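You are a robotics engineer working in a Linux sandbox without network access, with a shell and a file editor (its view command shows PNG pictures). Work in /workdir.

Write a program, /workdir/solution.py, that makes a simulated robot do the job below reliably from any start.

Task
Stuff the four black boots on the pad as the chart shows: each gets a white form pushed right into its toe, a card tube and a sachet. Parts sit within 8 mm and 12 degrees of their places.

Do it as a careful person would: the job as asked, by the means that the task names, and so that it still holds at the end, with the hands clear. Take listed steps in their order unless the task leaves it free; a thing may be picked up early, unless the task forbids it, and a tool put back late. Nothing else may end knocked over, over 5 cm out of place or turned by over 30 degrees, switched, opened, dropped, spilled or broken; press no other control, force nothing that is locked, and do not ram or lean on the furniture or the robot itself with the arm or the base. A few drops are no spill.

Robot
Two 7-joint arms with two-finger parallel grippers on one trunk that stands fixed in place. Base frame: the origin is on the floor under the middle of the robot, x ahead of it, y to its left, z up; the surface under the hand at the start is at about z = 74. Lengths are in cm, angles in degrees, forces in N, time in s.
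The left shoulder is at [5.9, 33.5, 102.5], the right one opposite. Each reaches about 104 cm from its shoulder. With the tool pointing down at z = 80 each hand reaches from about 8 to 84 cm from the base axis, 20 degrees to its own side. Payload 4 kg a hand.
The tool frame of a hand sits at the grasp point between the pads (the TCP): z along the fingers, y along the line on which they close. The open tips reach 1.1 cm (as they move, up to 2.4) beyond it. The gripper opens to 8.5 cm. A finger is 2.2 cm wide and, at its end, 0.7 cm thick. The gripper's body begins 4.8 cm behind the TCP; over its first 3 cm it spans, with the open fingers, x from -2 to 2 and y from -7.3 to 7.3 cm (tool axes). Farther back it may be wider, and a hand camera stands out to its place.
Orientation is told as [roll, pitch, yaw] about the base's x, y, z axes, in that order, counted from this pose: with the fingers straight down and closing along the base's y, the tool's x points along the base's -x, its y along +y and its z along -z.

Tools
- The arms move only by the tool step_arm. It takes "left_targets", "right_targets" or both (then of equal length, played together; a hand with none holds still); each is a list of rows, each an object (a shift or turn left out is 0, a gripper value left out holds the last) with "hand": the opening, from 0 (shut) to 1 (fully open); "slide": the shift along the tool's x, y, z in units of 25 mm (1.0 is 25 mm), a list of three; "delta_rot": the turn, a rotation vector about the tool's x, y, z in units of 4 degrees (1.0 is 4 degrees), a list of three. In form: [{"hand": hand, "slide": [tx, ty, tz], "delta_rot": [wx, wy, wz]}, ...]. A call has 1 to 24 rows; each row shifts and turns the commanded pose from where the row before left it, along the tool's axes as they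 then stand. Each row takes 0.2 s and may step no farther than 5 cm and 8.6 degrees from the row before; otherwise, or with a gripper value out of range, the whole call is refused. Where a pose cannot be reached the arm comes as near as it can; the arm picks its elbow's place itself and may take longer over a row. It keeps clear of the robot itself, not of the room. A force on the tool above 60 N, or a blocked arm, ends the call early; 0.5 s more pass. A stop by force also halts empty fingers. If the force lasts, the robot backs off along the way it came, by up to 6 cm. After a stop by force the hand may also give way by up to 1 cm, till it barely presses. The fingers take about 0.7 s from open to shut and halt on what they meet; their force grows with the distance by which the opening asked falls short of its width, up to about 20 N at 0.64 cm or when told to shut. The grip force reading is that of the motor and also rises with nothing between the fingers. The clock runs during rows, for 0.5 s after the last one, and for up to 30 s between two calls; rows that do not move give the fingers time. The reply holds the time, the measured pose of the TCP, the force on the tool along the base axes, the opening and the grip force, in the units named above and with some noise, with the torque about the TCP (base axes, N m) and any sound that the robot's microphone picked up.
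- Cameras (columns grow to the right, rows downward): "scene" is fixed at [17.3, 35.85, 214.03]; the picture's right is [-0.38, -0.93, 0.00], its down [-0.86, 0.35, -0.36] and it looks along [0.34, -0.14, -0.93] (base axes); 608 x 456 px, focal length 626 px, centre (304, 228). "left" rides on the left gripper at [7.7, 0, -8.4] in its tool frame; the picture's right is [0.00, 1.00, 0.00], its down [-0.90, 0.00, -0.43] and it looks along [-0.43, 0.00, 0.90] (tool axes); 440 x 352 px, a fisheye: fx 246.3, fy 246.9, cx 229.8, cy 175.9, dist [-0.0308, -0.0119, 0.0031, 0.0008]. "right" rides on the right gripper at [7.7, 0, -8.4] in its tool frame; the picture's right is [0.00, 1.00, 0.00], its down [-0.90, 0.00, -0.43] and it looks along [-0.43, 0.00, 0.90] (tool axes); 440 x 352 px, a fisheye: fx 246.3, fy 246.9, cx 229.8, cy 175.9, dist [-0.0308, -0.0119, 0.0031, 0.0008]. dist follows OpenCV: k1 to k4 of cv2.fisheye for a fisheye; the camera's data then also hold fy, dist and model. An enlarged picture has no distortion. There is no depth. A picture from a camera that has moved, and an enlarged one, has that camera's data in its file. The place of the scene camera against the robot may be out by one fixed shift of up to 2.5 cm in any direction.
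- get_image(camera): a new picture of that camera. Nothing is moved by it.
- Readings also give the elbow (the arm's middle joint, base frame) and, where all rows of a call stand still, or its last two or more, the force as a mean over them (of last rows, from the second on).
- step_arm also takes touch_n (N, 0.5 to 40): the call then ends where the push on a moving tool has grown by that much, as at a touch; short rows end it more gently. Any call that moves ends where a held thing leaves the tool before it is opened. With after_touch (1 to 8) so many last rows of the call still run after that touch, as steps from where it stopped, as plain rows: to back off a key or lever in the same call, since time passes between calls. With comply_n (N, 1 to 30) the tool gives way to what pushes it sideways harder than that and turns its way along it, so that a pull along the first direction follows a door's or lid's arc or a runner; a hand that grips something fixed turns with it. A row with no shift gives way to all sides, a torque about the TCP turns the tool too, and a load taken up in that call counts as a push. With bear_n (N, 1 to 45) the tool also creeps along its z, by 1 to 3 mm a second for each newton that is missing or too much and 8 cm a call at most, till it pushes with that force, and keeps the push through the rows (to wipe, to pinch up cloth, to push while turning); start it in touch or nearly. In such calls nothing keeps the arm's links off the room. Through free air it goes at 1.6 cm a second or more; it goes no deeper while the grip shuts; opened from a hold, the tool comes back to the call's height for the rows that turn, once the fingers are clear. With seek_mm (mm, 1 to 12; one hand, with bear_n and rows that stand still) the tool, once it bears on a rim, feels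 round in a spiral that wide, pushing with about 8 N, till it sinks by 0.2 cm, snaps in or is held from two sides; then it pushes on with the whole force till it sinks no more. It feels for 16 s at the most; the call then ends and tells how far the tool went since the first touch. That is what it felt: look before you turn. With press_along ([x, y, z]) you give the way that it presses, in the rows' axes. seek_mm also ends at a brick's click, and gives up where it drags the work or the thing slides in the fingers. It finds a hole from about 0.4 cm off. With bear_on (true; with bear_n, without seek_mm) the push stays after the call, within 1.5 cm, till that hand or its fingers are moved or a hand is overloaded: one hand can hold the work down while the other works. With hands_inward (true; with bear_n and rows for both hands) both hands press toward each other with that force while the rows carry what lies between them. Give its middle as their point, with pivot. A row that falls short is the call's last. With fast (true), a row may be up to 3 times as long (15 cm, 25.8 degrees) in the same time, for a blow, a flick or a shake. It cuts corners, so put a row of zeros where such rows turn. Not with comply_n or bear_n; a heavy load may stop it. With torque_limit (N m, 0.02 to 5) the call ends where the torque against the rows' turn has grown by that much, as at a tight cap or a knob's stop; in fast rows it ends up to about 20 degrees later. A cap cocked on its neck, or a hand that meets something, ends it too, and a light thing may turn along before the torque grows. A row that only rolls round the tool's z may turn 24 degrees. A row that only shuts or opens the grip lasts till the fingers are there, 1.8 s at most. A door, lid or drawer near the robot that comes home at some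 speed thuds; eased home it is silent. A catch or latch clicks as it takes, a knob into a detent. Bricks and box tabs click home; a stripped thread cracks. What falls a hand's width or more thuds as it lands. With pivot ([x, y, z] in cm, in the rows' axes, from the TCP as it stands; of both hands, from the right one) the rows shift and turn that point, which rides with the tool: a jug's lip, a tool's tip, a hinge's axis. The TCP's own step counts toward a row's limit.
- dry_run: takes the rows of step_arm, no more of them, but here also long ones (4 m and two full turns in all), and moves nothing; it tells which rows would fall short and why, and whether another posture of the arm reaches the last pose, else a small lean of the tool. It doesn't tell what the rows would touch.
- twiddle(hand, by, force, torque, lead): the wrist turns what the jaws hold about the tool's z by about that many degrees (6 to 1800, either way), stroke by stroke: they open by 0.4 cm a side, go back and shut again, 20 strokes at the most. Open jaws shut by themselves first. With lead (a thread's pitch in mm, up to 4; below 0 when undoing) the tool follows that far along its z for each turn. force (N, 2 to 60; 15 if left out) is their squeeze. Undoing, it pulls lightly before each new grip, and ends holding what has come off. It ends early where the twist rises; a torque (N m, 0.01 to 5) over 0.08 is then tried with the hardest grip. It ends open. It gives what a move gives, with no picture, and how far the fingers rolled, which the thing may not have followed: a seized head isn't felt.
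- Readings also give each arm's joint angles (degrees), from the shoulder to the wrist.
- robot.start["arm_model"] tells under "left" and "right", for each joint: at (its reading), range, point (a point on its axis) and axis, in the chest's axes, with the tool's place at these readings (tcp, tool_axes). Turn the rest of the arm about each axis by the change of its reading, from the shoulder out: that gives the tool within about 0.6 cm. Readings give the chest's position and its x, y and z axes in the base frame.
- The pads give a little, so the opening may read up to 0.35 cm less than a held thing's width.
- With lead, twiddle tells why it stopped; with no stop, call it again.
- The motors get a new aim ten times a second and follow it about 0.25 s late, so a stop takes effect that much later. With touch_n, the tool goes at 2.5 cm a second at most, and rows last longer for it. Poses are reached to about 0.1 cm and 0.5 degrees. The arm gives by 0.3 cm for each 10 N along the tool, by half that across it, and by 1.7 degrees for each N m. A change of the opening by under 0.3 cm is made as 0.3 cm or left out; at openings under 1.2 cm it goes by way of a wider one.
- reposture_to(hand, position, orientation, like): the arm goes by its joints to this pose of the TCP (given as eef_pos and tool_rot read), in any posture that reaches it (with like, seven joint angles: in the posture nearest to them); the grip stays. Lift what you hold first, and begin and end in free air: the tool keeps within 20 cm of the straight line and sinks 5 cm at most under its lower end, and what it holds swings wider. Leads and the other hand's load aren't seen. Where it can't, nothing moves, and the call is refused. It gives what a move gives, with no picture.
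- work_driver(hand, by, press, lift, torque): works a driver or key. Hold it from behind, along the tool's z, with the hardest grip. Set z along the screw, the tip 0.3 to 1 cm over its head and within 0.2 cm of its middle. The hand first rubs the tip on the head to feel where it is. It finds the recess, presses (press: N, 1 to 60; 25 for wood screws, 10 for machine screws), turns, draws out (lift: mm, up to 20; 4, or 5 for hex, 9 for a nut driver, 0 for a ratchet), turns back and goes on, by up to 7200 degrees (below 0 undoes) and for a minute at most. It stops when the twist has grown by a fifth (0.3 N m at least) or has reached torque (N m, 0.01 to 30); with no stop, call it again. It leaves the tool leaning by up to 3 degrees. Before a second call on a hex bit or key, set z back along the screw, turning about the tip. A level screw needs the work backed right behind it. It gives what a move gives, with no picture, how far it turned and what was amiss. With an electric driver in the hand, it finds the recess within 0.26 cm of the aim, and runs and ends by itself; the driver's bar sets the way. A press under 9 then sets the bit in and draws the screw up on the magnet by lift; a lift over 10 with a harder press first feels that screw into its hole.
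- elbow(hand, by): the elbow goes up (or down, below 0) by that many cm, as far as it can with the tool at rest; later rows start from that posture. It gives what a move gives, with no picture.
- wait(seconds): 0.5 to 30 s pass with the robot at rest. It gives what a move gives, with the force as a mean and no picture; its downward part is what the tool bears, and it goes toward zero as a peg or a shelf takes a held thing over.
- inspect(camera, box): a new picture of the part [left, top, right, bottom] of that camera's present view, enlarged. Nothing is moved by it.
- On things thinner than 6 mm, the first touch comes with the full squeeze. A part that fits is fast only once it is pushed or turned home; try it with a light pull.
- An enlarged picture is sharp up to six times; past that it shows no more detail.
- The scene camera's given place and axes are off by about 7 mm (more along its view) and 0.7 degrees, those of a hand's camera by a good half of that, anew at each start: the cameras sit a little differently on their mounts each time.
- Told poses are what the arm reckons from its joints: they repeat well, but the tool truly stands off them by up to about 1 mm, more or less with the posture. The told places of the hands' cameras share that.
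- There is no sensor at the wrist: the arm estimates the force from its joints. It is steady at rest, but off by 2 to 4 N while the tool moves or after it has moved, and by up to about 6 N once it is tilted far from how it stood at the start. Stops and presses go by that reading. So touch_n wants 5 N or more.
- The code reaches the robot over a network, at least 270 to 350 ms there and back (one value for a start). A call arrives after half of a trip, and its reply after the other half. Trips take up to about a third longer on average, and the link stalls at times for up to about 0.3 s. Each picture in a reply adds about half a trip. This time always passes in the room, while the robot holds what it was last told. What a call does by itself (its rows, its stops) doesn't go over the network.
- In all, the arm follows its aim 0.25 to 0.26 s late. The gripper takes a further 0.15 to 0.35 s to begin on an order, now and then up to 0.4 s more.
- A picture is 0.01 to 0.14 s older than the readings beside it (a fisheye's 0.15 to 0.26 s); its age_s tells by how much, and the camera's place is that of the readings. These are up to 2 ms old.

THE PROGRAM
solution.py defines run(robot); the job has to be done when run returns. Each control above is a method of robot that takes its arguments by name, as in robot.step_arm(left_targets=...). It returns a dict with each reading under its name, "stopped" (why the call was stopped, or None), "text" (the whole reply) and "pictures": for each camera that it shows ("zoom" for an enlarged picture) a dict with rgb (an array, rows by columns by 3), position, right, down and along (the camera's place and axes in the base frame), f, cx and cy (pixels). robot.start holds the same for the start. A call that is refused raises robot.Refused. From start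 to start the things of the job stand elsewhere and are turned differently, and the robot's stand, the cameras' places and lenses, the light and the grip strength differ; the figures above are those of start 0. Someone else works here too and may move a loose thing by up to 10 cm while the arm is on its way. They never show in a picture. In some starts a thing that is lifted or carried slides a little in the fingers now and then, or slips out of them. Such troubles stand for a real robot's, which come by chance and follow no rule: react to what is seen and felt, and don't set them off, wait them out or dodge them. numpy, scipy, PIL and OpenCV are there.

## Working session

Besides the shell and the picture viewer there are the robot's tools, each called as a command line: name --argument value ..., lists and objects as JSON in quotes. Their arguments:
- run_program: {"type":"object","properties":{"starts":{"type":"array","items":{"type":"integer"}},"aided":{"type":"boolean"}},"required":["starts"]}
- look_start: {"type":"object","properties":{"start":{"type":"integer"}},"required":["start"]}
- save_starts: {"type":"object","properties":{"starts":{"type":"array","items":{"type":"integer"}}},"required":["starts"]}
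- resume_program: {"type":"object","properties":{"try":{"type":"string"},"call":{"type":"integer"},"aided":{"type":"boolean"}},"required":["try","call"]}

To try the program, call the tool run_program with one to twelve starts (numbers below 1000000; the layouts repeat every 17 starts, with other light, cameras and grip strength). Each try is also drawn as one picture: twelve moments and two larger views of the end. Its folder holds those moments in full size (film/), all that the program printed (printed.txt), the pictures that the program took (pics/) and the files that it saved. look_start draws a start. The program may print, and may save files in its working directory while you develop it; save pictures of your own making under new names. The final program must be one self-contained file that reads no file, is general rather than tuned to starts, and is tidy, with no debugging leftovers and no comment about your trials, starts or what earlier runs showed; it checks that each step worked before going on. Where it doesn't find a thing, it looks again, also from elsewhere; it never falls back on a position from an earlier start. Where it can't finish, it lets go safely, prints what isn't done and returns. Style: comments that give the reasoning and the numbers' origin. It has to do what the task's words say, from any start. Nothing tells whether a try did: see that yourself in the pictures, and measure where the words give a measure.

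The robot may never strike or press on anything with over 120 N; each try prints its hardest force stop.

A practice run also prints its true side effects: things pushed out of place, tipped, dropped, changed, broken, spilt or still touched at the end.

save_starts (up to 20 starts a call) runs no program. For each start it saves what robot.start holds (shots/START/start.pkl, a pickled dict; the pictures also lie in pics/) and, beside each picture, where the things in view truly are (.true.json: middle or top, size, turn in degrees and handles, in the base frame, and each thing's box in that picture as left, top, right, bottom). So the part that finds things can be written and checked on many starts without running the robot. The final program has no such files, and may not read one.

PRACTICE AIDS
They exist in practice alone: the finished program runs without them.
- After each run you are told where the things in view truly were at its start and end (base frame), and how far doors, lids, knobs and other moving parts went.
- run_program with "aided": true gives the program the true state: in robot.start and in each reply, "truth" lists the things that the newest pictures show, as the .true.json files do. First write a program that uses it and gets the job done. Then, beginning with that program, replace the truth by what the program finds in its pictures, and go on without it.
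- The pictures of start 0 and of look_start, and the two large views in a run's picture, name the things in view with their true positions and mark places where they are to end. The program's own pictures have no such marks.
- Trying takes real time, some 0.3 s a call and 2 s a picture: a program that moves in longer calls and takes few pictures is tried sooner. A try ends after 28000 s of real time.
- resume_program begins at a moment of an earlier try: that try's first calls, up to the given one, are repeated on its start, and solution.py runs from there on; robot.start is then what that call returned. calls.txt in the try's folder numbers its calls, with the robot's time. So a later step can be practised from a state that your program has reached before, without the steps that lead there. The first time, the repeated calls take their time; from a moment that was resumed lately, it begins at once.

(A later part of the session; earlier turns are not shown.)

```bash
cd /workdir && cat src/d_view.py src/e_shapes.py
```

```text
# ---------------------------------------------------------------- pictures

CAMERA = shift(7.7, 0, -8.4) @ spin(-25.56 * Y) @ spin(90 * Z)  # the hand camera in the tool frame, as told
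PINHOLE = (1 / 3, 2 / 15, 17 / 315, 62 / 2835)  # an enlarged picture as a fisheye: the tangent's series


class View:
    """A hand camera's picture. The mount corrects the camera's told place; white is the table's colour."""

    def __init__(self, picture, gap, mount=np.eye(4), white=160.0):
        self.rgb, self.gap = picture["rgb"], gap
        axes = np.c_[picture["right"], picture["down"], picture["along"]]
        self.told = pose(Rotation.from_matrix(axes).as_matrix(), picture["position"])
        self.focal = np.array([picture["f"], picture.get("fy", picture["f"])])
        self.centre = np.array([picture["cx"], picture["cy"]])
        self.lens = np.r_[picture.get("dist", PINHOLE)[::-1], 1]
        self.adjust(mount, white)

    def adjust(self, mount, white):
        self.camera = self.told @ mount
        self.free = self.unhidden()
        # Tones put the table at 200; the square root evens out grain and contrast from black leather to white pulp.
        tone = 200 * np.sqrt((self.rgb + 2.0) / white)
        grey = tone.mean(-1, keepdims=True)
        self.tone = np.float32(gaussian_filter(grey, (0.7, 0.7, 0)) + gaussian_filter(tone - grey, (1.1, 1.1, 0)))

    @property
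    def eye(self):
        return self.camera[:3, 3]

    def project(self, points):
        p = (points - self.eye) @ self.camera[:3, :3]
        r = np.hypot(p[..., 0], p[..., 1]) + 1e-9
        angle = np.minimum(np.arctan2(r, p[..., 2]), 1.4)
        return self.centre + self.focal * p[..., :2] * (angle * np.polyval(self.lens, angle ** 2) / r)[..., None]

    def rays(self, pixels):
        """Unit rays in the camera's own axes."""
        q = (pixels - self.centre) / self.focal
        r = angle = norm(q)[..., None] + 1e-9
        for _ in range(8):
            angle = r / np.polyval(self.lens, angle ** 2)
        return np.concatenate([np.sin(angle) * q / r, np.cos(angle)], -1)

    def unhidden(self):
        """The pixels that show the room: not the hand, the picture's border or the fisheye's black corners."""
        mask = np.zeros(self.rgb.shape[:2], np.uint8)
        cv2.circle(mask, tuple(self.centre.astype(int).tolist()), 238, 1, -1)
        mask[:2] = mask[-2:] = mask[:, :2] = mask[:, -2:] = 0
        g, r = self.gap / 2, tip_reach(self.gap)
        pieces = [[(1.1, g, r), (1.1, g + 0.7, r), (1.1, g + 1.35, r - 1.1), (1.1, g, r - 3.8), (1.1, g + 1.35, r - 3.8)],
                  [(1.4, g, r - 3.7), (1.4, g + 2, r - 3.7), (1.4, g + 3.3, r - 4.6), (1.95, 0.3, -6.5),
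                   (1.95, g + 0.1, r - 4.2), (1.4, 6.5 + 0.22 * g, -6.3), (2.0, 5, -8)],
                  [(2.1, 0, -4.7), (2.1, 2.5, -4.7), (2.1, 4, -8), (2.1, 0, -8)]]
        for piece, side in itertools.product(pieces, (-1, 1)):
            corners = np.vstack([np.multiply(piece, (front, side, 1)) for front in (-1, 1)])
            pixels = self.project(put(self.told @ inv(CAMERA), corners))
            cv2.fillConvexPoly(mask, cv2.convexHull(pixels.round().astype(np.int32)), 0)
        return cv2.erode(mask, np.ones((5, 5), np.uint8)) > 0

    def behind(self, points):
        """The same view without what a convex thing with these points hides."""
        view, hidden = copy.copy(self), np.zeros(self.free.shape, np.uint8)
        cv2.fillConvexPoly(hidden, cv2.convexHull(self.project(points).round().astype(np.int32)), 1)
        view.free = self.free & (cv2.dilate(hidden, np.ones((11, 11), np.uint8)) == 0)
        return view

    def shows(self, pixels):
        u, v = np.moveaxis(pixels.round().astype(int), -1, 0)
        return self.free[v.clip(0, self.free.shape[0] - 1), u.clip(0, self.free.shape[1] - 1)]

    def sample(self, pixels):
        q = pixels.astype(np.float32).reshape(len(pixels), -1, 2)
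        return cv2.remap(self.tone, q, None, cv2.INTER_LINEAR, borderMode=cv2.BORDER_REPLICATE).reshape(
            *pixels.shape[:-1], 3)


# Things are found by their outlines. An outline is an array of edge elements, each four vectors: a point, the
# edge's direction, a step to one side (as far as the colour there holds), and a cue: how that side differs,
# as weights on the red, green and blue tones. The weights bring a usual edge to a contrast of 5 to 20.
LIGHTER, EITHER = np.full(3, 1 / 3), np.zeros(3)
BLUER = np.array([-1.5, 0, 1.5])  # pulp is 3 % bluer than the table, in shadow too
BROWNER = -0.2 * BLUER


def pulp_colour(tone):
    """From 0 to 1. Blue less red is about 0 on the table, 4 to 5 on a form and over 8 on the chart."""
    blue = tone[..., 2] - tone[..., 0]
    return np.interp(blue, (0, 3.2, 6.3, 8.5), (0, 1, 1, 0)) * np.interp(tone[..., 1], (120, 150), (0, 1))


def outline(points, side, cue, along=None):
    points = np.asarray(points, float)
    along = np.gradient(points, axis=0) if along is None else along
    return np.stack(np.broadcast_arrays(points, unit(along), side, cue), 1)


def segment(a, b, side, cue, n=6):
    return outline(np.linspace(a, b, n + 2)[1:-1], side, cue, np.subtract(b, a))


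def carried(M, edges):
    out = edges.copy()
    out[:, :3] = edges[:, :3] @ M[:3, :3].T
    out[:, 0] += M[:3, 3]
    return out


def seen_as(shape, M, view):
    """shape(eye) gives the outline that an eye sees, both in the thing's own frame."""
    return shape(put(inv(M), view.eye))


def in_picture(view, edges):
    """The elements' pixels, and unit steps along them and across them toward their cue's side."""
    point, along, side, _ = edges.transpose(1, 0, 2)
    at = view.project(point)
    along = unit(view.project(point + 0.05 * along) - at)
    across = along[:, ::-1] * (1, -1)
    return at, along, across * np.where(dot(view.project(point + 0.1 * side) - at, across) < 0, -1, 1)[:, None]


def contrast(view, cue, a, b, along=np.zeros((1, 1, 2))):
    """How far the tones at the pixels a differ from those at b as the cues say (elements by rows)."""
    step = np.mean([view.sample(a + d) - view.sample(b + d) for d in along], 0)
    return np.where(cue.any(1)[:, None], dot(step, cue[:, None]), abs(step.mean(-1))) * (view.shows(a) & view.shows(b))


def find_edges(view, edges, reach):
    """For each element the nearest clear edge in the picture: its normal, its pixel and a weight (0: none)."""
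    at, along, across = in_picture(view, edges)
    offsets = np.arange(-reach, reach + 0.1, 0.5)
    a, b = (at[:, None] + (offsets + k)[:, None] * across[:, None] for k in (1, -1))
    found = contrast(view, edges[:, 3], a, b, [k * along[:, None] for k in (-1.5, 0, 1.5)])
    before, peak, after, offsets = found[:, :-2], found[:, 1:-1], found[:, 2:], offsets[1:-1]
    weight = np.where((peak >= before) & (peak > after) & (peak > 1.5), peak / (abs(peak) + 6), 0)  # grain: up to 1.5
    best = (weight * np.exp(-0.7 * (offsets / reach) ** 2)).argmax(1)
    before, peak, after, weight = (a[np.arange(len(best)), best] for a in (before, peak, after, weight))
    offset = offsets[best] + 0.25 * np.clip((after - before) / (2 * peak - before - after + 1e-6), -1, 1)
    return across, at + offset[:, None] * across, weight * view.shows(at)


def search(shape, views, attitudes, middle, extent, step, colour):
    """Slide a shape over a grid round the middle (x, y) in each attitude. Gives (score, pose), the best first."""
    grid = np.array(list(itertools.product(*(np.arange(-e, e + 0.01, step) for e in extent), [0]))) + (*middle[:2], 0)
    blocks = np.unique((grid - grid[0]) // 12, axis=0, return_inverse=True)[1].ravel()  # an outline holds over 12 cm
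    total, count = np.zeros((2, len(attitudes), len(grid)))
    for (k, A), view, block in itertools.product(enumerate(attitudes), views, range(blocks.max() + 1)):
        spots = grid[blocks == block]
        edges = carried(A, seen_as(shape, shift(*spots.mean(0)) @ A, view))
        edges = edges[edges[:, 3].any(1) & (norm(edges[:, 2]) > 0.25)]
        edges = edges[::1 + len(edges) // 45]
        if len(edges):
            a, b = (view.project(spots[:, None] + edges[:, 0] + sign * edges[:, 2]) for sign in (1, -1))
            shown, a, b = view.shows(a) & view.shows(b), view.sample(a), view.sample(b)
            agrees = colour(a) - colour(b) if colour else np.clip(dot(a - b, edges[:, 3]) / 4, -1, 1)
            worth = 0.03 + unit(view.eye - spots - edges[:, 0].mean(0))[:, 2] ** 8  # from above, less is hidden
            total[k, blocks == block] += worth * (shown * agrees).mean(1)
            count[k, blocks == block] += worth * shown.mean(1)
    scores = total / (count + 0.06)  # a glimpse counts for less than a full view
    found, best = [], scores.max(0)
    while best.max() > 0.1 and len(found) < 12:
        i = best.argmax()
        found.append((best[i], shift(*grid[i]) @ attitudes[scores[:, i].argmax()]))
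        best[norm(grid - grid[i]) < 4] = 0
    return found


def fit(shape, views, guess, spread, pivot):
    """Move a shape's outline onto the edges in the views. Gives its pose and how well it then matches.

    spread says how far the thing may be from the guess, in cm along and degrees about the pivot's axes.
    """
    scale, rest = np.diag(spread)[np.nonzero(spread)], inv(pivot) @ guess

    def placed(x):
        change, M = x @ scale, np.tile(np.eye(4), (*x.shape[:-1], 1, 1))
        M[..., :3, :3], M[..., :3, 3] = Rotation.from_rotvec(change[..., 3:], degrees=True).as_matrix(), change[..., :3]
        return pivot @ M @ rest

    def outlines(M):
        seen = [(view, seen_as(shape, M, view)) for view in views]
        return [(view, edges) for view, edges in seen if len(edges)]

    def settle(x):
        for reach in (5, 3, 2):
            M = placed(x)
            seen = [(view, edges[:, 0], *find_edges(view, carried(M, edges), reach)) for view, edges in outlines(M)]

            def misses(dx):
                M = placed(x + dx)
                return np.concatenate([weight * dot(view.project(put(M, points)) - pixels, across)
                                       for view, points, across, pixels, weight in seen] + [0.4 * (x + dx)])

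            x = x + least_squares(misses, 0 * x, loss="cauchy", f_scale=reach / 6, max_nfev=10).x
        return placed(x), match(shape, views, placed(x))

    # Shadows and seams give false edges, so the whole range is tried roughly before the best places are settled.
    tries = np.random.default_rng(0).uniform(-1.2, 1.2, (min(3000, 40 ** len(scale)), len(scale)))
    poses, rough = placed(tries), np.zeros(len(tries))
    for view, edges in outlines(guess):
        edges = edges[::1 + len(edges) // 70]
        across = 2 * in_picture(view, carried(guess, edges))[2][:, None]
        at = view.project((poses[:, :3, :3] @ edges[:, 0].T + poses[:, :3, 3:]).transpose(2, 0, 1))
        found = contrast(view, edges[:, 3], at + across, at - across)
        rough += (found / (abs(found) + 10)).mean(0)
    starts = [0 * tries[0]]
    for _ in range(3):
        starts.append(tries[rough.argmax()])
        rough[norm(tries - starts[-1]) < 0.35] = -9
    return max(map(settle, starts), key=lambda result: result[1])


def match(shape, views, M):
    """How well the pictures bear out the shape at this pose, from 0 to 1."""
    scores = []
    for view in views:
        edges = carried(M, seen_as(shape, M, view))
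        if len(edges):
            across, pixels, weight = find_edges(view, edges, 2.5)
            at = view.project(edges[:, 0])
            scores += list((np.minimum(2 * weight, 1) * np.exp(-dot(at - pixels, across) ** 2 / 2))[view.shows(at)])
    return sum(scores) / max(len(scores), 16)


def pad_edges():
    """The edges of the open hand's pads as its own camera sees them, in the tool frame."""
    face, tip = 4.26, tip_reach(OPEN)
    inner, outer, root = face + 0.11, face + 0.635, tip - 3.74  # the light plate behind the dark rubber
    edges = np.vstack([segment((1.1, inner, tip - 0.3), (1.1, inner, root), Y, LIGHTER, 8),
                       segment((1.1, outer, tip - 1.4), (1.1, outer, root), -Y, LIGHTER),
                       segment((1.1, inner, root), (1.1, outer, root), Z, LIGHTER, 4),
                       segment((-1.1, face, tip - 0.3), (-1.1, face, root), -X, LIGHTER, 8),
                       segment((1, face, tip), (-1, face, tip), Z, LIGHTER)])
    return np.vstack([edges, carried(np.diag([1, -1, 1, 1]), edges)])


def matched_rays(views):
    """Rows of two views' numbers and their rays to a feature that both show."""
    sift = cv2.SIFT_create(contrastThreshold=0.02, enable_precise_upscale=True)
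    found, pairs = [], []
    for view in views:
        grey = cv2.cvtColor(view.rgb, cv2.COLOR_RGB2GRAY)
        grey = cv2.resize(grey, None, fx=2, fy=2, interpolation=cv2.INTER_CUBIC)
        keys, looks = sift.detectAndCompute(grey, view.free.astype(np.uint8).repeat(2, 0).repeat(2, 1))
        found.append((view.rays(np.array([k.pt for k in keys]).reshape(-1, 2) / 2 - 0.25), looks))
    for i, j in itertools.combinations(range(len(views)), 2):
        if norm(views[i].eye - views[j].eye) > 3 and min(len(found[i][0]), len(found[j][0])) > 2:
            for a, b in cv2.BFMatcher().knnMatch(found[i][1], found[j][1], k=2):
                if a.distance < 0.7 * b.distance:
                    pairs.append([i, j, *found[i][0][a.queryIdx], *found[j][0][a.trainIdx]])
    return np.array(pairs).reshape(-1, 8)


def calibrate(views):
    """A camera's true seat on its mount and the table's colour in it, from several views with the hand open.

    Rays to a far feature must meet, which settles the camera's turn; the finger pads must show where they are,
    which settles its place.
    """
    pairs, told = matched_rays(views), np.array([view.told for view in views])
    mount = lambda x: shift(*x[:3]) @ spin(x[3:])

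    def ray_misses(x, pairs):
        A, B = ((told @ mount(x))[pairs[:, k].astype(int)] for k in (0, 1))
        a, b = dot(A[:, :3, :3], pairs[:, None, 2:5]), dot(B[:, :3, :3], pairs[:, None, 5:])
        across_a, across_b = (np.cross(B[:, :3, 3] - A[:, :3, 3], ray) for ray in (a, b))
        return views[0].focal[0] * dot(across_a, b) / np.hypot(norm(across_a), norm(across_b))  # pixels

    hand = copy.copy(views[0])  # in the mean of all views only the fingers stay sharp
    hand.tone, hand.free = np.mean([view.tone for view in views], 0), np.ones_like(hand.free)
    pads = carried(hand.told @ inv(CAMERA), pad_edges())
    x = np.zeros(6)
    for limit, reach in ((6, 0), (2, 0), (1.5, 3), (1, 2)):  # pixels
        good = pairs[abs(ray_misses(x, pairs)) < limit]
        hand.camera = hand.told @ mount(x)
        if reach == 3:  # the pads may be 25 pixels from where they are expected, so they are searched for first
            moved = fit(lambda eye: pads, [hand], np.eye(4), (0.6, 0.6, 0.6, 0, 0, 0), hand.told)[0]
            x[:3] -= moved[:3, 3] @ hand.told[:3, :3]
            hand.camera = hand.told @ mount(x)
        across, pixels, weight = find_edges(hand, pads, max(reach, 2))

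        def misses(x):
            hand.camera = hand.told @ mount(x)
            on_pads = (reach > 0) * weight * dot(hand.project(pads[:, 0]) - pixels, across)
            # The rays' errors go together (they are the arm's), so their number must not outvote the pads.
            return np.r_[ray_misses(x, good) * min(1, 10 / np.sqrt(len(good) + 1)), on_pads, 0.5 * x]

        x = least_squares(misses, x, loss="soft_l1", f_scale=0.3).x
    return mount(x), table_colour(views)


def table_colour(views):
    """The commonest light colour on a grid over the table."""
    grid = np.array(list(itertools.product(range(34, 90), range(-60, 80), [TABLE])))
    colours = []
    for view in views:
        pixels = view.project(grid)
        u, v = pixels[view.shows(pixels)].round().astype(int).T
        colours.append(gaussian_filter(view.rgb + 2.0, (1.5, 1.5, 0))[v, u])
    colours = np.vstack(colours)
    colours = colours[colours[:, 1] > 0.7 * np.percentile(colours[:, 1], 85)]
    blue = colours[:, 2] / colours[:, 0]
    for width in (0.06, 0.03, 0.015, 0.015):
        alike = abs(blue - np.median(blue)) < width
        colours, blue = colours[alike], blue[alike]
    return colours.mean(0)


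# ---------------------------------------------------------------- the things' shapes, measured in pictures

def ring(a, b, z, side, cue, n=36):
    """An ellipse round the z axis; side is the step outward."""
    t = np.arange(n) * 360 / n
    along = np.c_[-a * sin(t), b * cos(t), 0 * t]
    return outline(np.c_[a * cos(t), b * sin(t), z + 0 * t], side * unit(np.cross(along, Z)), cue, along)


# A form is a thin shell, open below and behind. Its frame lies on the table, x toward the tip. Each rib, from the
# cut rear edge to the tip, gives the x and z of its feet, the x and z of its crest, and its half width.
RIBS = [(-2.5, 0.2, -8.0, 9.35, 3.33), (-1.15, 0.2, -4.6, 6.35, 3.23), (1.0, 0.25, -1.3, 4.55, 3.13),
        (3.5, 0.25, 3.5, 3.8, 2.9), (5.45, 0.3, 6.55, 2.95, 2.7), (6.3, 0.35, 7.9, 0.5, 2.4)]


def form_surface():
    foot_x, foot_z, crest_x, crest_z, width = PchipInterpolator(range(6), RIBS)(np.linspace(0, 5, 21)).T[..., None]
    t = np.linspace(2, 178, 31)
    aside, rise = np.sign(cos(t)) * abs(cos(t)) ** 0.87, sin(t) ** 0.87  # a little squarer than an ellipse
    return np.stack([foot_x + (crest_x - foot_x) * rise ** 0.53, width * aside, foot_z + (crest_z - foot_z) * rise], -1)


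FORM = form_surface()
FORM_NORMALS = unit(np.cross(np.gradient(FORM, axis=1), np.gradient(FORM, axis=0)))


def form_outline(eye):
    sight = unit(eye - FORM)
    facing, forward = dot(FORM_NORMALS, sight), unit(np.gradient(FORM, axis=0))
    points, inward, along = [], [], []
    for f, S, N in ((facing, FORM, FORM_NORMALS), (facing.T, FORM.swapaxes(0, 1), FORM_NORMALS.swapaxes(0, 1))):
        i, j = np.nonzero(f[:, 1:] * f[:, :-1] < 0)  # where the surface turns away
        s = (f[i, j] / (f[i, j] - f[i, j + 1]))[:, None]
        points.append(S[i, j] + s * (S[i, j + 1] - S[i, j]))
        inward.append(-N[i, j] - s * (N[i, j + 1] - N[i, j]))
        along.append(np.cross(inward[-1], eye - points[-1]))
    outside, below = facing > 0, eye[2] < 0
    cut = dot(forward[0], sight[0]) < -0.3  # where the rear edge shows its brown cut face
    for where, into, shown in ((np.s_[:, 0], FORM[:, 1] - FORM[:, 0], outside[:, 0] != below),
                               (np.s_[:, -1], FORM[:, -2] - FORM[:, -1], outside[:, -1] != below),
                               (np.s_[-1, ::2], -forward[-1, ::2], outside[-1, ::2] != below),
                               (np.s_[0], forward[0], (outside[0] | below) & ~cut)):
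        points.append(FORM[where][shown])
        inward.append(into[shown])
        along.append(np.gradient(FORM[where], axis=0)[shown])
    points, inward, along = np.vstack(points), unit(np.vstack(inward)), np.vstack(along)
    cut &= outside[0] | (dot(eye - FORM[0, 15], (-0.88, 0, -0.47)) > -0.5 * abs(eye[1]))  # the eye is behind the rear edge
    rear, out, round_ = FORM[0][cut], FORM_NORMALS[0][cut], np.gradient(FORM[0], axis=0)[cut]
    return np.vstack([outline(points, 1.5 * inward, BLUER, along), outline(points, 0.5 * inward, EITHER, along),
                      outline(rear, -0.1 * out, BROWNER - LIGHTER / 2, round_)])


def boot_rim(out, side):
    """A line round a boot's mouth, so far outside the middle of its piping. It rises toward both ends.

    A boot's frame lies under the middle of its length, at floor level, x toward the toe.
    """
    rim = ring(6.06 + out, 3.73 + out, 91.02, side, LIGHTER, 48)
    c = rim[:, 0, 0] / (6.06 + out)
    rim[:, 0] += np.c_[-6.85 + 0 * c, 0 * c, 0.74 * c ** 2 + 0.35 * c]
    return rim[c > -0.99]


TAB = np.vstack([segment((-12.67, 0.67 * k, 92), (-13.13, 0.67 * k, 93.9), 0.3 * k * Y, LIGHTER, 4) for k in (-1, 1)]
                + [segment((-13.13, -0.67, 93.9), (-13.13, 0.67, 93.9), 0.2 * (Z - X), LIGHTER, 3)])
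MOUTH = np.vstack([boot_rim(0, 0.6), TAB])
TUBE_OUT, TUBE_IN, TUBE_LONG = 2.76, 2.485, 16.0
TUBE_END = np.vstack([ring(2.8, 2.8, TUBE_LONG, -0.1, EITHER), ring(2.47, 2.47, TUBE_LONG, 0.1, LIGHTER)])  # in a boot


def tube_outline(eye):
    """A tube's frame lies in its lower end."""
    edges = []
    for z, facing in ((0, eye[2] < 0), (TUBE_LONG, eye[2] > TUBE_LONG)):
        outer = ring(TUBE_OUT, TUBE_OUT, z, -0.4, BROWNER, 28)
        near = dot(eye[:2] - outer[:, 0, :2], outer[:, 0, :2]) > 0
        if facing:
            outer[near, 2] /= 4
            outer[near, 3] = LIGHTER  # the cut end against the wall
            far = ring(TUBE_IN, TUBE_IN, TUBE_LONG - z, 0.2, EITHER, 28)  # as far as it shows through the bore
            through = eye + (far[:, 0] - eye) * (z - eye[2]) / (TUBE_LONG - z - eye[2])
            edges += [outer, ring(TUBE_IN, TUBE_IN, z, 0.1, LIGHTER, 28), far[norm(through[:, :2]) < TUBE_IN - 0.15]]
        else:
            outer[:, 2] = 0.4 * np.sign(TUBE_LONG / 2 - z) * Z
            edges.append(outer[near])
    away = norm(eye[:2])
    for k in (-1, 1) if away > TUBE_OUT + 1 else ():
        a = np.degrees(np.arctan2(eye[1], eye[0]) + k * np.arccos(TUBE_OUT / away))
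        out = np.array([cos(a), sin(a), 0])
        edges.append(segment(TUBE_OUT * out, TUBE_OUT * out + TUBE_LONG * Z, -0.6 * out, BROWNER, 13))
    return np.vstack(edges)


SLOTS = [(x, y) for x in (-3.58, 3.58) for y in (-2.46, 2.46)]


def rack_outline(eye):
    """The rack's frame lies on the table, x along its slots."""
    a, b, top = 6.95, 4.47, 2.16
    edges = []
    for x, y in SLOTS:
        mirror = np.diag([np.sign(x), np.sign(y), 1, 1])
        end, flank = np.where(put(mirror, eye)[:2] > (a, b), 0, top)  # of a side that shows, the foot is the outline
        quarter = [segment((a, 0, end), (a, b, end), -0.6 * X, BROWNER, 4), segment((0, b, flank), (a, b, flank), -0.6 * Y, BROWNER, 6)]
        edges += [carried(mirror, e) for e in quarter]
        for k in (-1, 1):
            edges += [segment((x - 2.13, y + 0.5 * k, top), (x + 2.13, y + 0.5 * k, top), 0.1 * k * Y, LIGHTER, 4),
                      segment((x + 2.13 * k, y - 0.5, top), (x + 2.13 * k, y + 0.5, top), 0.1 * k * X, LIGHTER, 2)]
    return np.vstack(edges)


# A sachet is a pillow of 4 x 0.8 x 5.2 cm. Its frame lies in its lower seam, x along that.
PILLOW = np.array([*itertools.product((-2, 2), [0], (0, 5.2)), *itertools.product((-0.8, 0.8), (-0.36, 0.36), (1.3, 3.9))])


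def sachet_outline(eye):
    sight = unit(2.6 * Z - eye)
    seen = (PILLOW - eye) @ axes_along(sight, np.roll(sight, 1) * (1, -1, 2))
    corners = PILLOW[cv2.convexHull(np.float32(seen[:, :2] / seen[:, 2:]), returnPoints=False)[:, 0]]
    edges = []
    for a, b in zip(corners, np.roll(corners, 1, 0)):
        across = np.cross(b - a, sight)
        inward = unit(across) * np.sign(dot(across, 2.6 * Z - a))
        edges += [segment(a, b, step * inward, cue, 1 + int(1.5 * norm(across)))
                  for step, cue in ((0.35, BLUER), (0.2, EITHER))]
    return np.vstack(edges)
```

```bash
cd /workdir && cat src/f_things.py
```

```text
# ---------------------------------------------------------------- the things

def turned(rest, yaws):
    return [spin(yaw * Z) @ rest for yaw in yaws]


def resting(height, roll=0, pitch=0):
    return shift(z=TABLE + height) @ spin(pitch * Y) @ spin(roll * X)


class Thing:
    """Something on the table. Its class tells how it looks and lies, and how much room it takes."""
    shape = colour = None
    standing, fallen = [], []  # attitudes: the usual ones, and groups of those in which it may land if dropped
    wobble = 0  # degrees by which it may lie off a fallen attitude
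    middle, hull, apart = (0, 0, 0), None, 0  # points in its own frame; two finds nearer than apart are one thing
    hint, sure = 0.5, 0.5  # the search score worth a fit, and the match that settles it: above those of false finds

    def __init__(self, M):
        self.pose, self.score = M, 0
        self.grip = self.in_hand = self.taken_at = None

    @property
    def name(self):
        return type(self).__name__.lower()

    @property
    def centre(self):
        return put(self.pose, self.middle)

    @property
    def upright(self):
        return self.pose[2, 2] > 0.97

    def columns(self):
        points = put(self.pose, self.hull)
        return np.c_[points[:, :2], np.full(len(points), 0.4), points[:, 2]]

    def refit(self, views, spread=1.0):
        """Follow the thing to where the views show it. False if they do not show it nearby."""
        turn = 0 if self.upright and len(self.standing) == 1 else 6 * spread
        tilt = 0 if self.upright or len(views) < 2 else self.wobble  # one view tells no depth
        M, self.score = fit(self.shape, views, self.pose, (spread, spread, tilt / 20, tilt, tilt, turn), shift(*self.centre))
        if self.score >= self.sure:
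            self.pose = M
        return self.score >= self.sure


class Form(Thing):
    shape, colour = staticmethod(form_outline), staticmethod(pulp_colour)
    standing = turned(resting(0), range(-45, 46, 15))
    # On its feet, on its back or on either side. It is much alike from both ends, so each way round is a group.
    fallen = [turned(rest, range(yaw, yaw + 180, 15)) for yaw in (-90, 90)
              for rest in (resting(0), resting(5.4, 180, 23), resting(4.5, 132, 16), resting(4.5, -132, 16))]
    wobble, middle, hull, apart = 5, (0, 0, 3), FORM[::4, ::5].reshape(-1, 3), 6
    hint, sure = 0.33, 0.36


class Tube(Thing):
    shape = staticmethod(tube_outline)
    standing = [resting(0)]
    fallen = [standing, turned(resting(TUBE_OUT, 0, 90) @ shift(z=-8), range(0, 180, 12))]
    middle, apart = (0, 0, 8), 5
    hull = np.array([(2.6 * cos(a), 2.6 * sin(a), z) for a in range(0, 360, 30) for z in (0, 4, 8, 12, 16)])
    hint = 0.4

    def columns(self):
        return np.insert(put(self.pose, [TUBE_LONG * Z]), 2, 2.9, 1) if self.upright else super().columns()

    def alike(self):
        """The poses that are the same as its own."""
        return [self.pose @ end @ spin(yaw * Z) for end in (np.eye(4), shift(z=TUBE_LONG) @ spin(180 * X)) for yaw in YAWS]


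class Sachet(Thing):
    shape = staticmethod(sachet_outline)
    # The height of its middle, roll and pitch: flat on the table or the rack; propped against the rack; upright in a
    # slot or on the rack; aslant in a slot; on a long edge, on the table or the rack.
    fallen = [turned(resting(height, roll, pitch) @ shift(z=-2.6), range(0, 360 if (roll + pitch) % 90 else 180, 15))
              for height, roll, pitch in ((0.4, 90, 0), (2.6, 90, 0), (1.8, 55, 0), (2.9, 0, 0), (4.8, 0, 0),
                                          (3.6, 0, 30), (3.4, 0, 60), (2.1, 0, 90), (4.2, 0, 90))]
    wobble, middle, apart = 12, (0, 0, 2.6), 2.5
    hull = np.array(list(itertools.product((-1.8, -0.6, 0.6, 1.8), [0], (0.2, 2.6, 5.2))))
    hint, sure = 0.44, 0.55

    def alike(self):
        return [self.pose @ end @ spin(yaw * Z) for end in (np.eye(4), shift(z=5.2) @ spin(180 * X)) for yaw in (0, 180)]


class Rack(Thing):
    shape = staticmethod(rack_outline)
    standing = turned(resting(0), range(0, 180, 12))
    fallen = [standing]
    middle, apart = (0, 0, 2), 8
    hull = np.array(list(itertools.product(np.linspace(-6.8, 6.8, 9), np.linspace(-4.3, 4.3, 6), [2.2])))
    hint, sure = 0.6, 0.47

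    def sachets(self, view):
        """The sachets in the slots: a slot with none shows dark wood."""
        pixels = view.project(put(self.pose, [[(x + d, y, 2.4) for d in (-0.8, 0, 0.8)] for x, y in SLOTS]))
        tone = view.sample(pixels).mean(1)
        filled = (tone[:, 2] - tone[:, 0] > -14) & (tone[:, 1] > 130) & view.shows(pixels).all(1)
        return [Sachet(self.pose @ shift(x, y, 0.45)) for (x, y), there in zip(SLOTS, filled) if there]


HEEL = shift(-8.28, 0, 77.85) @ spin(1.65 * Y)  # a tube's place in a boot: the insole slopes forward a little


def tongue_height(x):
    """The top of a form's tongue sinks as the form slides down from the heel into the toe."""
    return np.interp(x, (-10.2, -8.8, -6.5, -3.9), (87.7, 87.15, 86.4, 85.95))


class Boot(Thing):
    shape = staticmethod(lambda eye: MOUTH)
    standing = turned(np.eye(4), range(-30, 31, 15))
    middle, apart = (-6.85, 0, 91), 8
    hull = np.array(list(itertools.product((-13, 0, 13), (-5, 5), (75, 85))))
    hint = 0.55

    def __init__(self, M):
        super().__init__(M)
        self.mark = self.tube = self.insole = None
        self.served, self.nudges, self.flaw = False, 0, None

    def columns(self):
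        # x, radius and top of the shaft, the pull tab and the vamp
        own = np.array([(-6.6, 3.9, 90.9), (-9.3, 3.3, 91.3), (-3.9, 3.3, 91.3), (-11.5, 1.5, 91.4), (-13, 0.8, 94.1),
                        (1, 4.7, 85), (6, 5, 82), (9, 4.5, 81)])
        return np.c_[put(self.pose, own[:, :1] * X)[:, :2], own[:, 1:]]

    def sharpen(self, view):
        """Against a light ground the piping shows its outer edge, against a dark one its inner edge or both."""
        light = view.sample(view.project(put(self.pose, boot_rim(0.7, 1)[:, :1]))).mean((1, 2)) > 145
        edges = np.vstack([boot_rim(0.08, 1)[light], boot_rim(-0.09, 1)[~light], boot_rim(0.18, -1)[~light], TAB])
        self.pose = fit(lambda eye: edges, [view], self.pose, (0.3, 0.3, 0, 0, 0, 2), shift(*self.centre))[0]

    def tongue(self, view):
        """The x of a form's rear edge in the boot: a step from dark to light along its middle. None if there is none."""
        x = np.arange(-11.5, -2.4, 0.05)
        line = np.c_[x, 0 * x, tongue_height(x)]
        tone = view.sample(view.project(put(self.pose, [line + y * Y for y in (-0.8, -0.4, 0, 0.4, 0.8)]))).mean((0, 2))
        step = tone[12:] - tone[:-12]  # 60 or more at a tongue, under 20 in an empty boot
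        self.step = step.max()
        return np.average(x[6:-6], weights=np.maximum(step - 0.8 * step.max(), 0)) if step.max() > 35 else None

    def see_tube(self, view):
        """Note where a tube's upper end shows in the boot. False if none does."""
        self.tube = None
        for height in (0, 0.8):  # it may have come down on its sachet
            guess = shift(z=height) @ self.pose @ HEEL
            M, score = fit(lambda eye: TUBE_END, [view], guess, (1.6, 0.8, 0.4, 0, 0, 0), self.pose)
            self.tube_score = score
            if score > 0.68:  # 0.87 or more with a tube, up to 0.51 without
                self.tube = Tube(M)
                break
        return self.tube is not None

    def has_sachet(self, zoom):
        """Deep in the tube a sachet is no brighter than the insole's print, so the empty tube's picture is kept."""
        steps = np.linspace(-1.7, 1.7, 69)
        grid = put(self.pose @ HEEL, np.stack(np.meshgrid(steps, steps, [0]), -1)[:, :, 0])
        insole = gaussian_filter(zoom.sample(zoom.project(grid)).mean(-1), 2)
        if self.insole is None:
            self.insole = insole
        # The two correlate by 0.86 or more while the tube is empty, and by 0.77 at most with a sachet in it.
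        self.same = cv2.matchTemplate(self.insole, insole[8:-8, 8:-8], cv2.TM_CCOEFF_NORMED).max()
        return self.same < (0.87 if self.served else 0.8)

    def sachet_lean(self, zoom):
        """How far the sachet's top is from the tube's axis, as a vector, if it leans by over 8 degrees; else None.

        Its top seam is then a sharp step from light to dark (22 or more; the print gives 16), well off the axis.
        """
        along, across = np.meshgrid(np.linspace(-1.6, 1.6, 31), np.linspace(-1.8, 1.8, 73))
        seams = []
        for M in (self.tube.pose @ spin(yaw * Z) for yaw in range(0, 360, 4)):
            tone = zoom.sample(zoom.project(put(M, np.stack([along, across, 5 + 0 * along], -1))))
            tone = gaussian_filter(tone.mean(-1), (0.6, 1))
            step = np.percentile(tone[:-4] - tone[4:], 40, axis=1)
            seams.append((step.max(), across[step.argmax() + 2, 0], M[:3, 1]))
        step, aside, way = max(seams, key=first)
        self.seam = step, aside
        return aside * way if step > 19 and aside > 0.78 else None


def spot(kind, views, middle, extent, groups=None):
    """The things of a kind that the views show within the extent round the middle, the surest first."""
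    things = []
    for attitudes in groups or [kind.standing]:
        for score, M in search(kind.shape, views, attitudes, middle, extent, 0.9, kind.colour):
            thing = kind(M)
            showing = [view for view in views if view.shows(view.project(thing.centre))]
            showing.sort(key=lambda view: -unit(view.eye - thing.centre)[2])
            if score > kind.hint and showing and thing.refit(showing[:4], 1.2) and thing.centre[2] > TABLE:
                things.append(thing)
    found = []
    for thing in sorted(things, key=lambda thing: -thing.score):
        if all(norm(thing.centre - other.centre) > kind.apart for other in found):
            found.append(thing)
    return found
```

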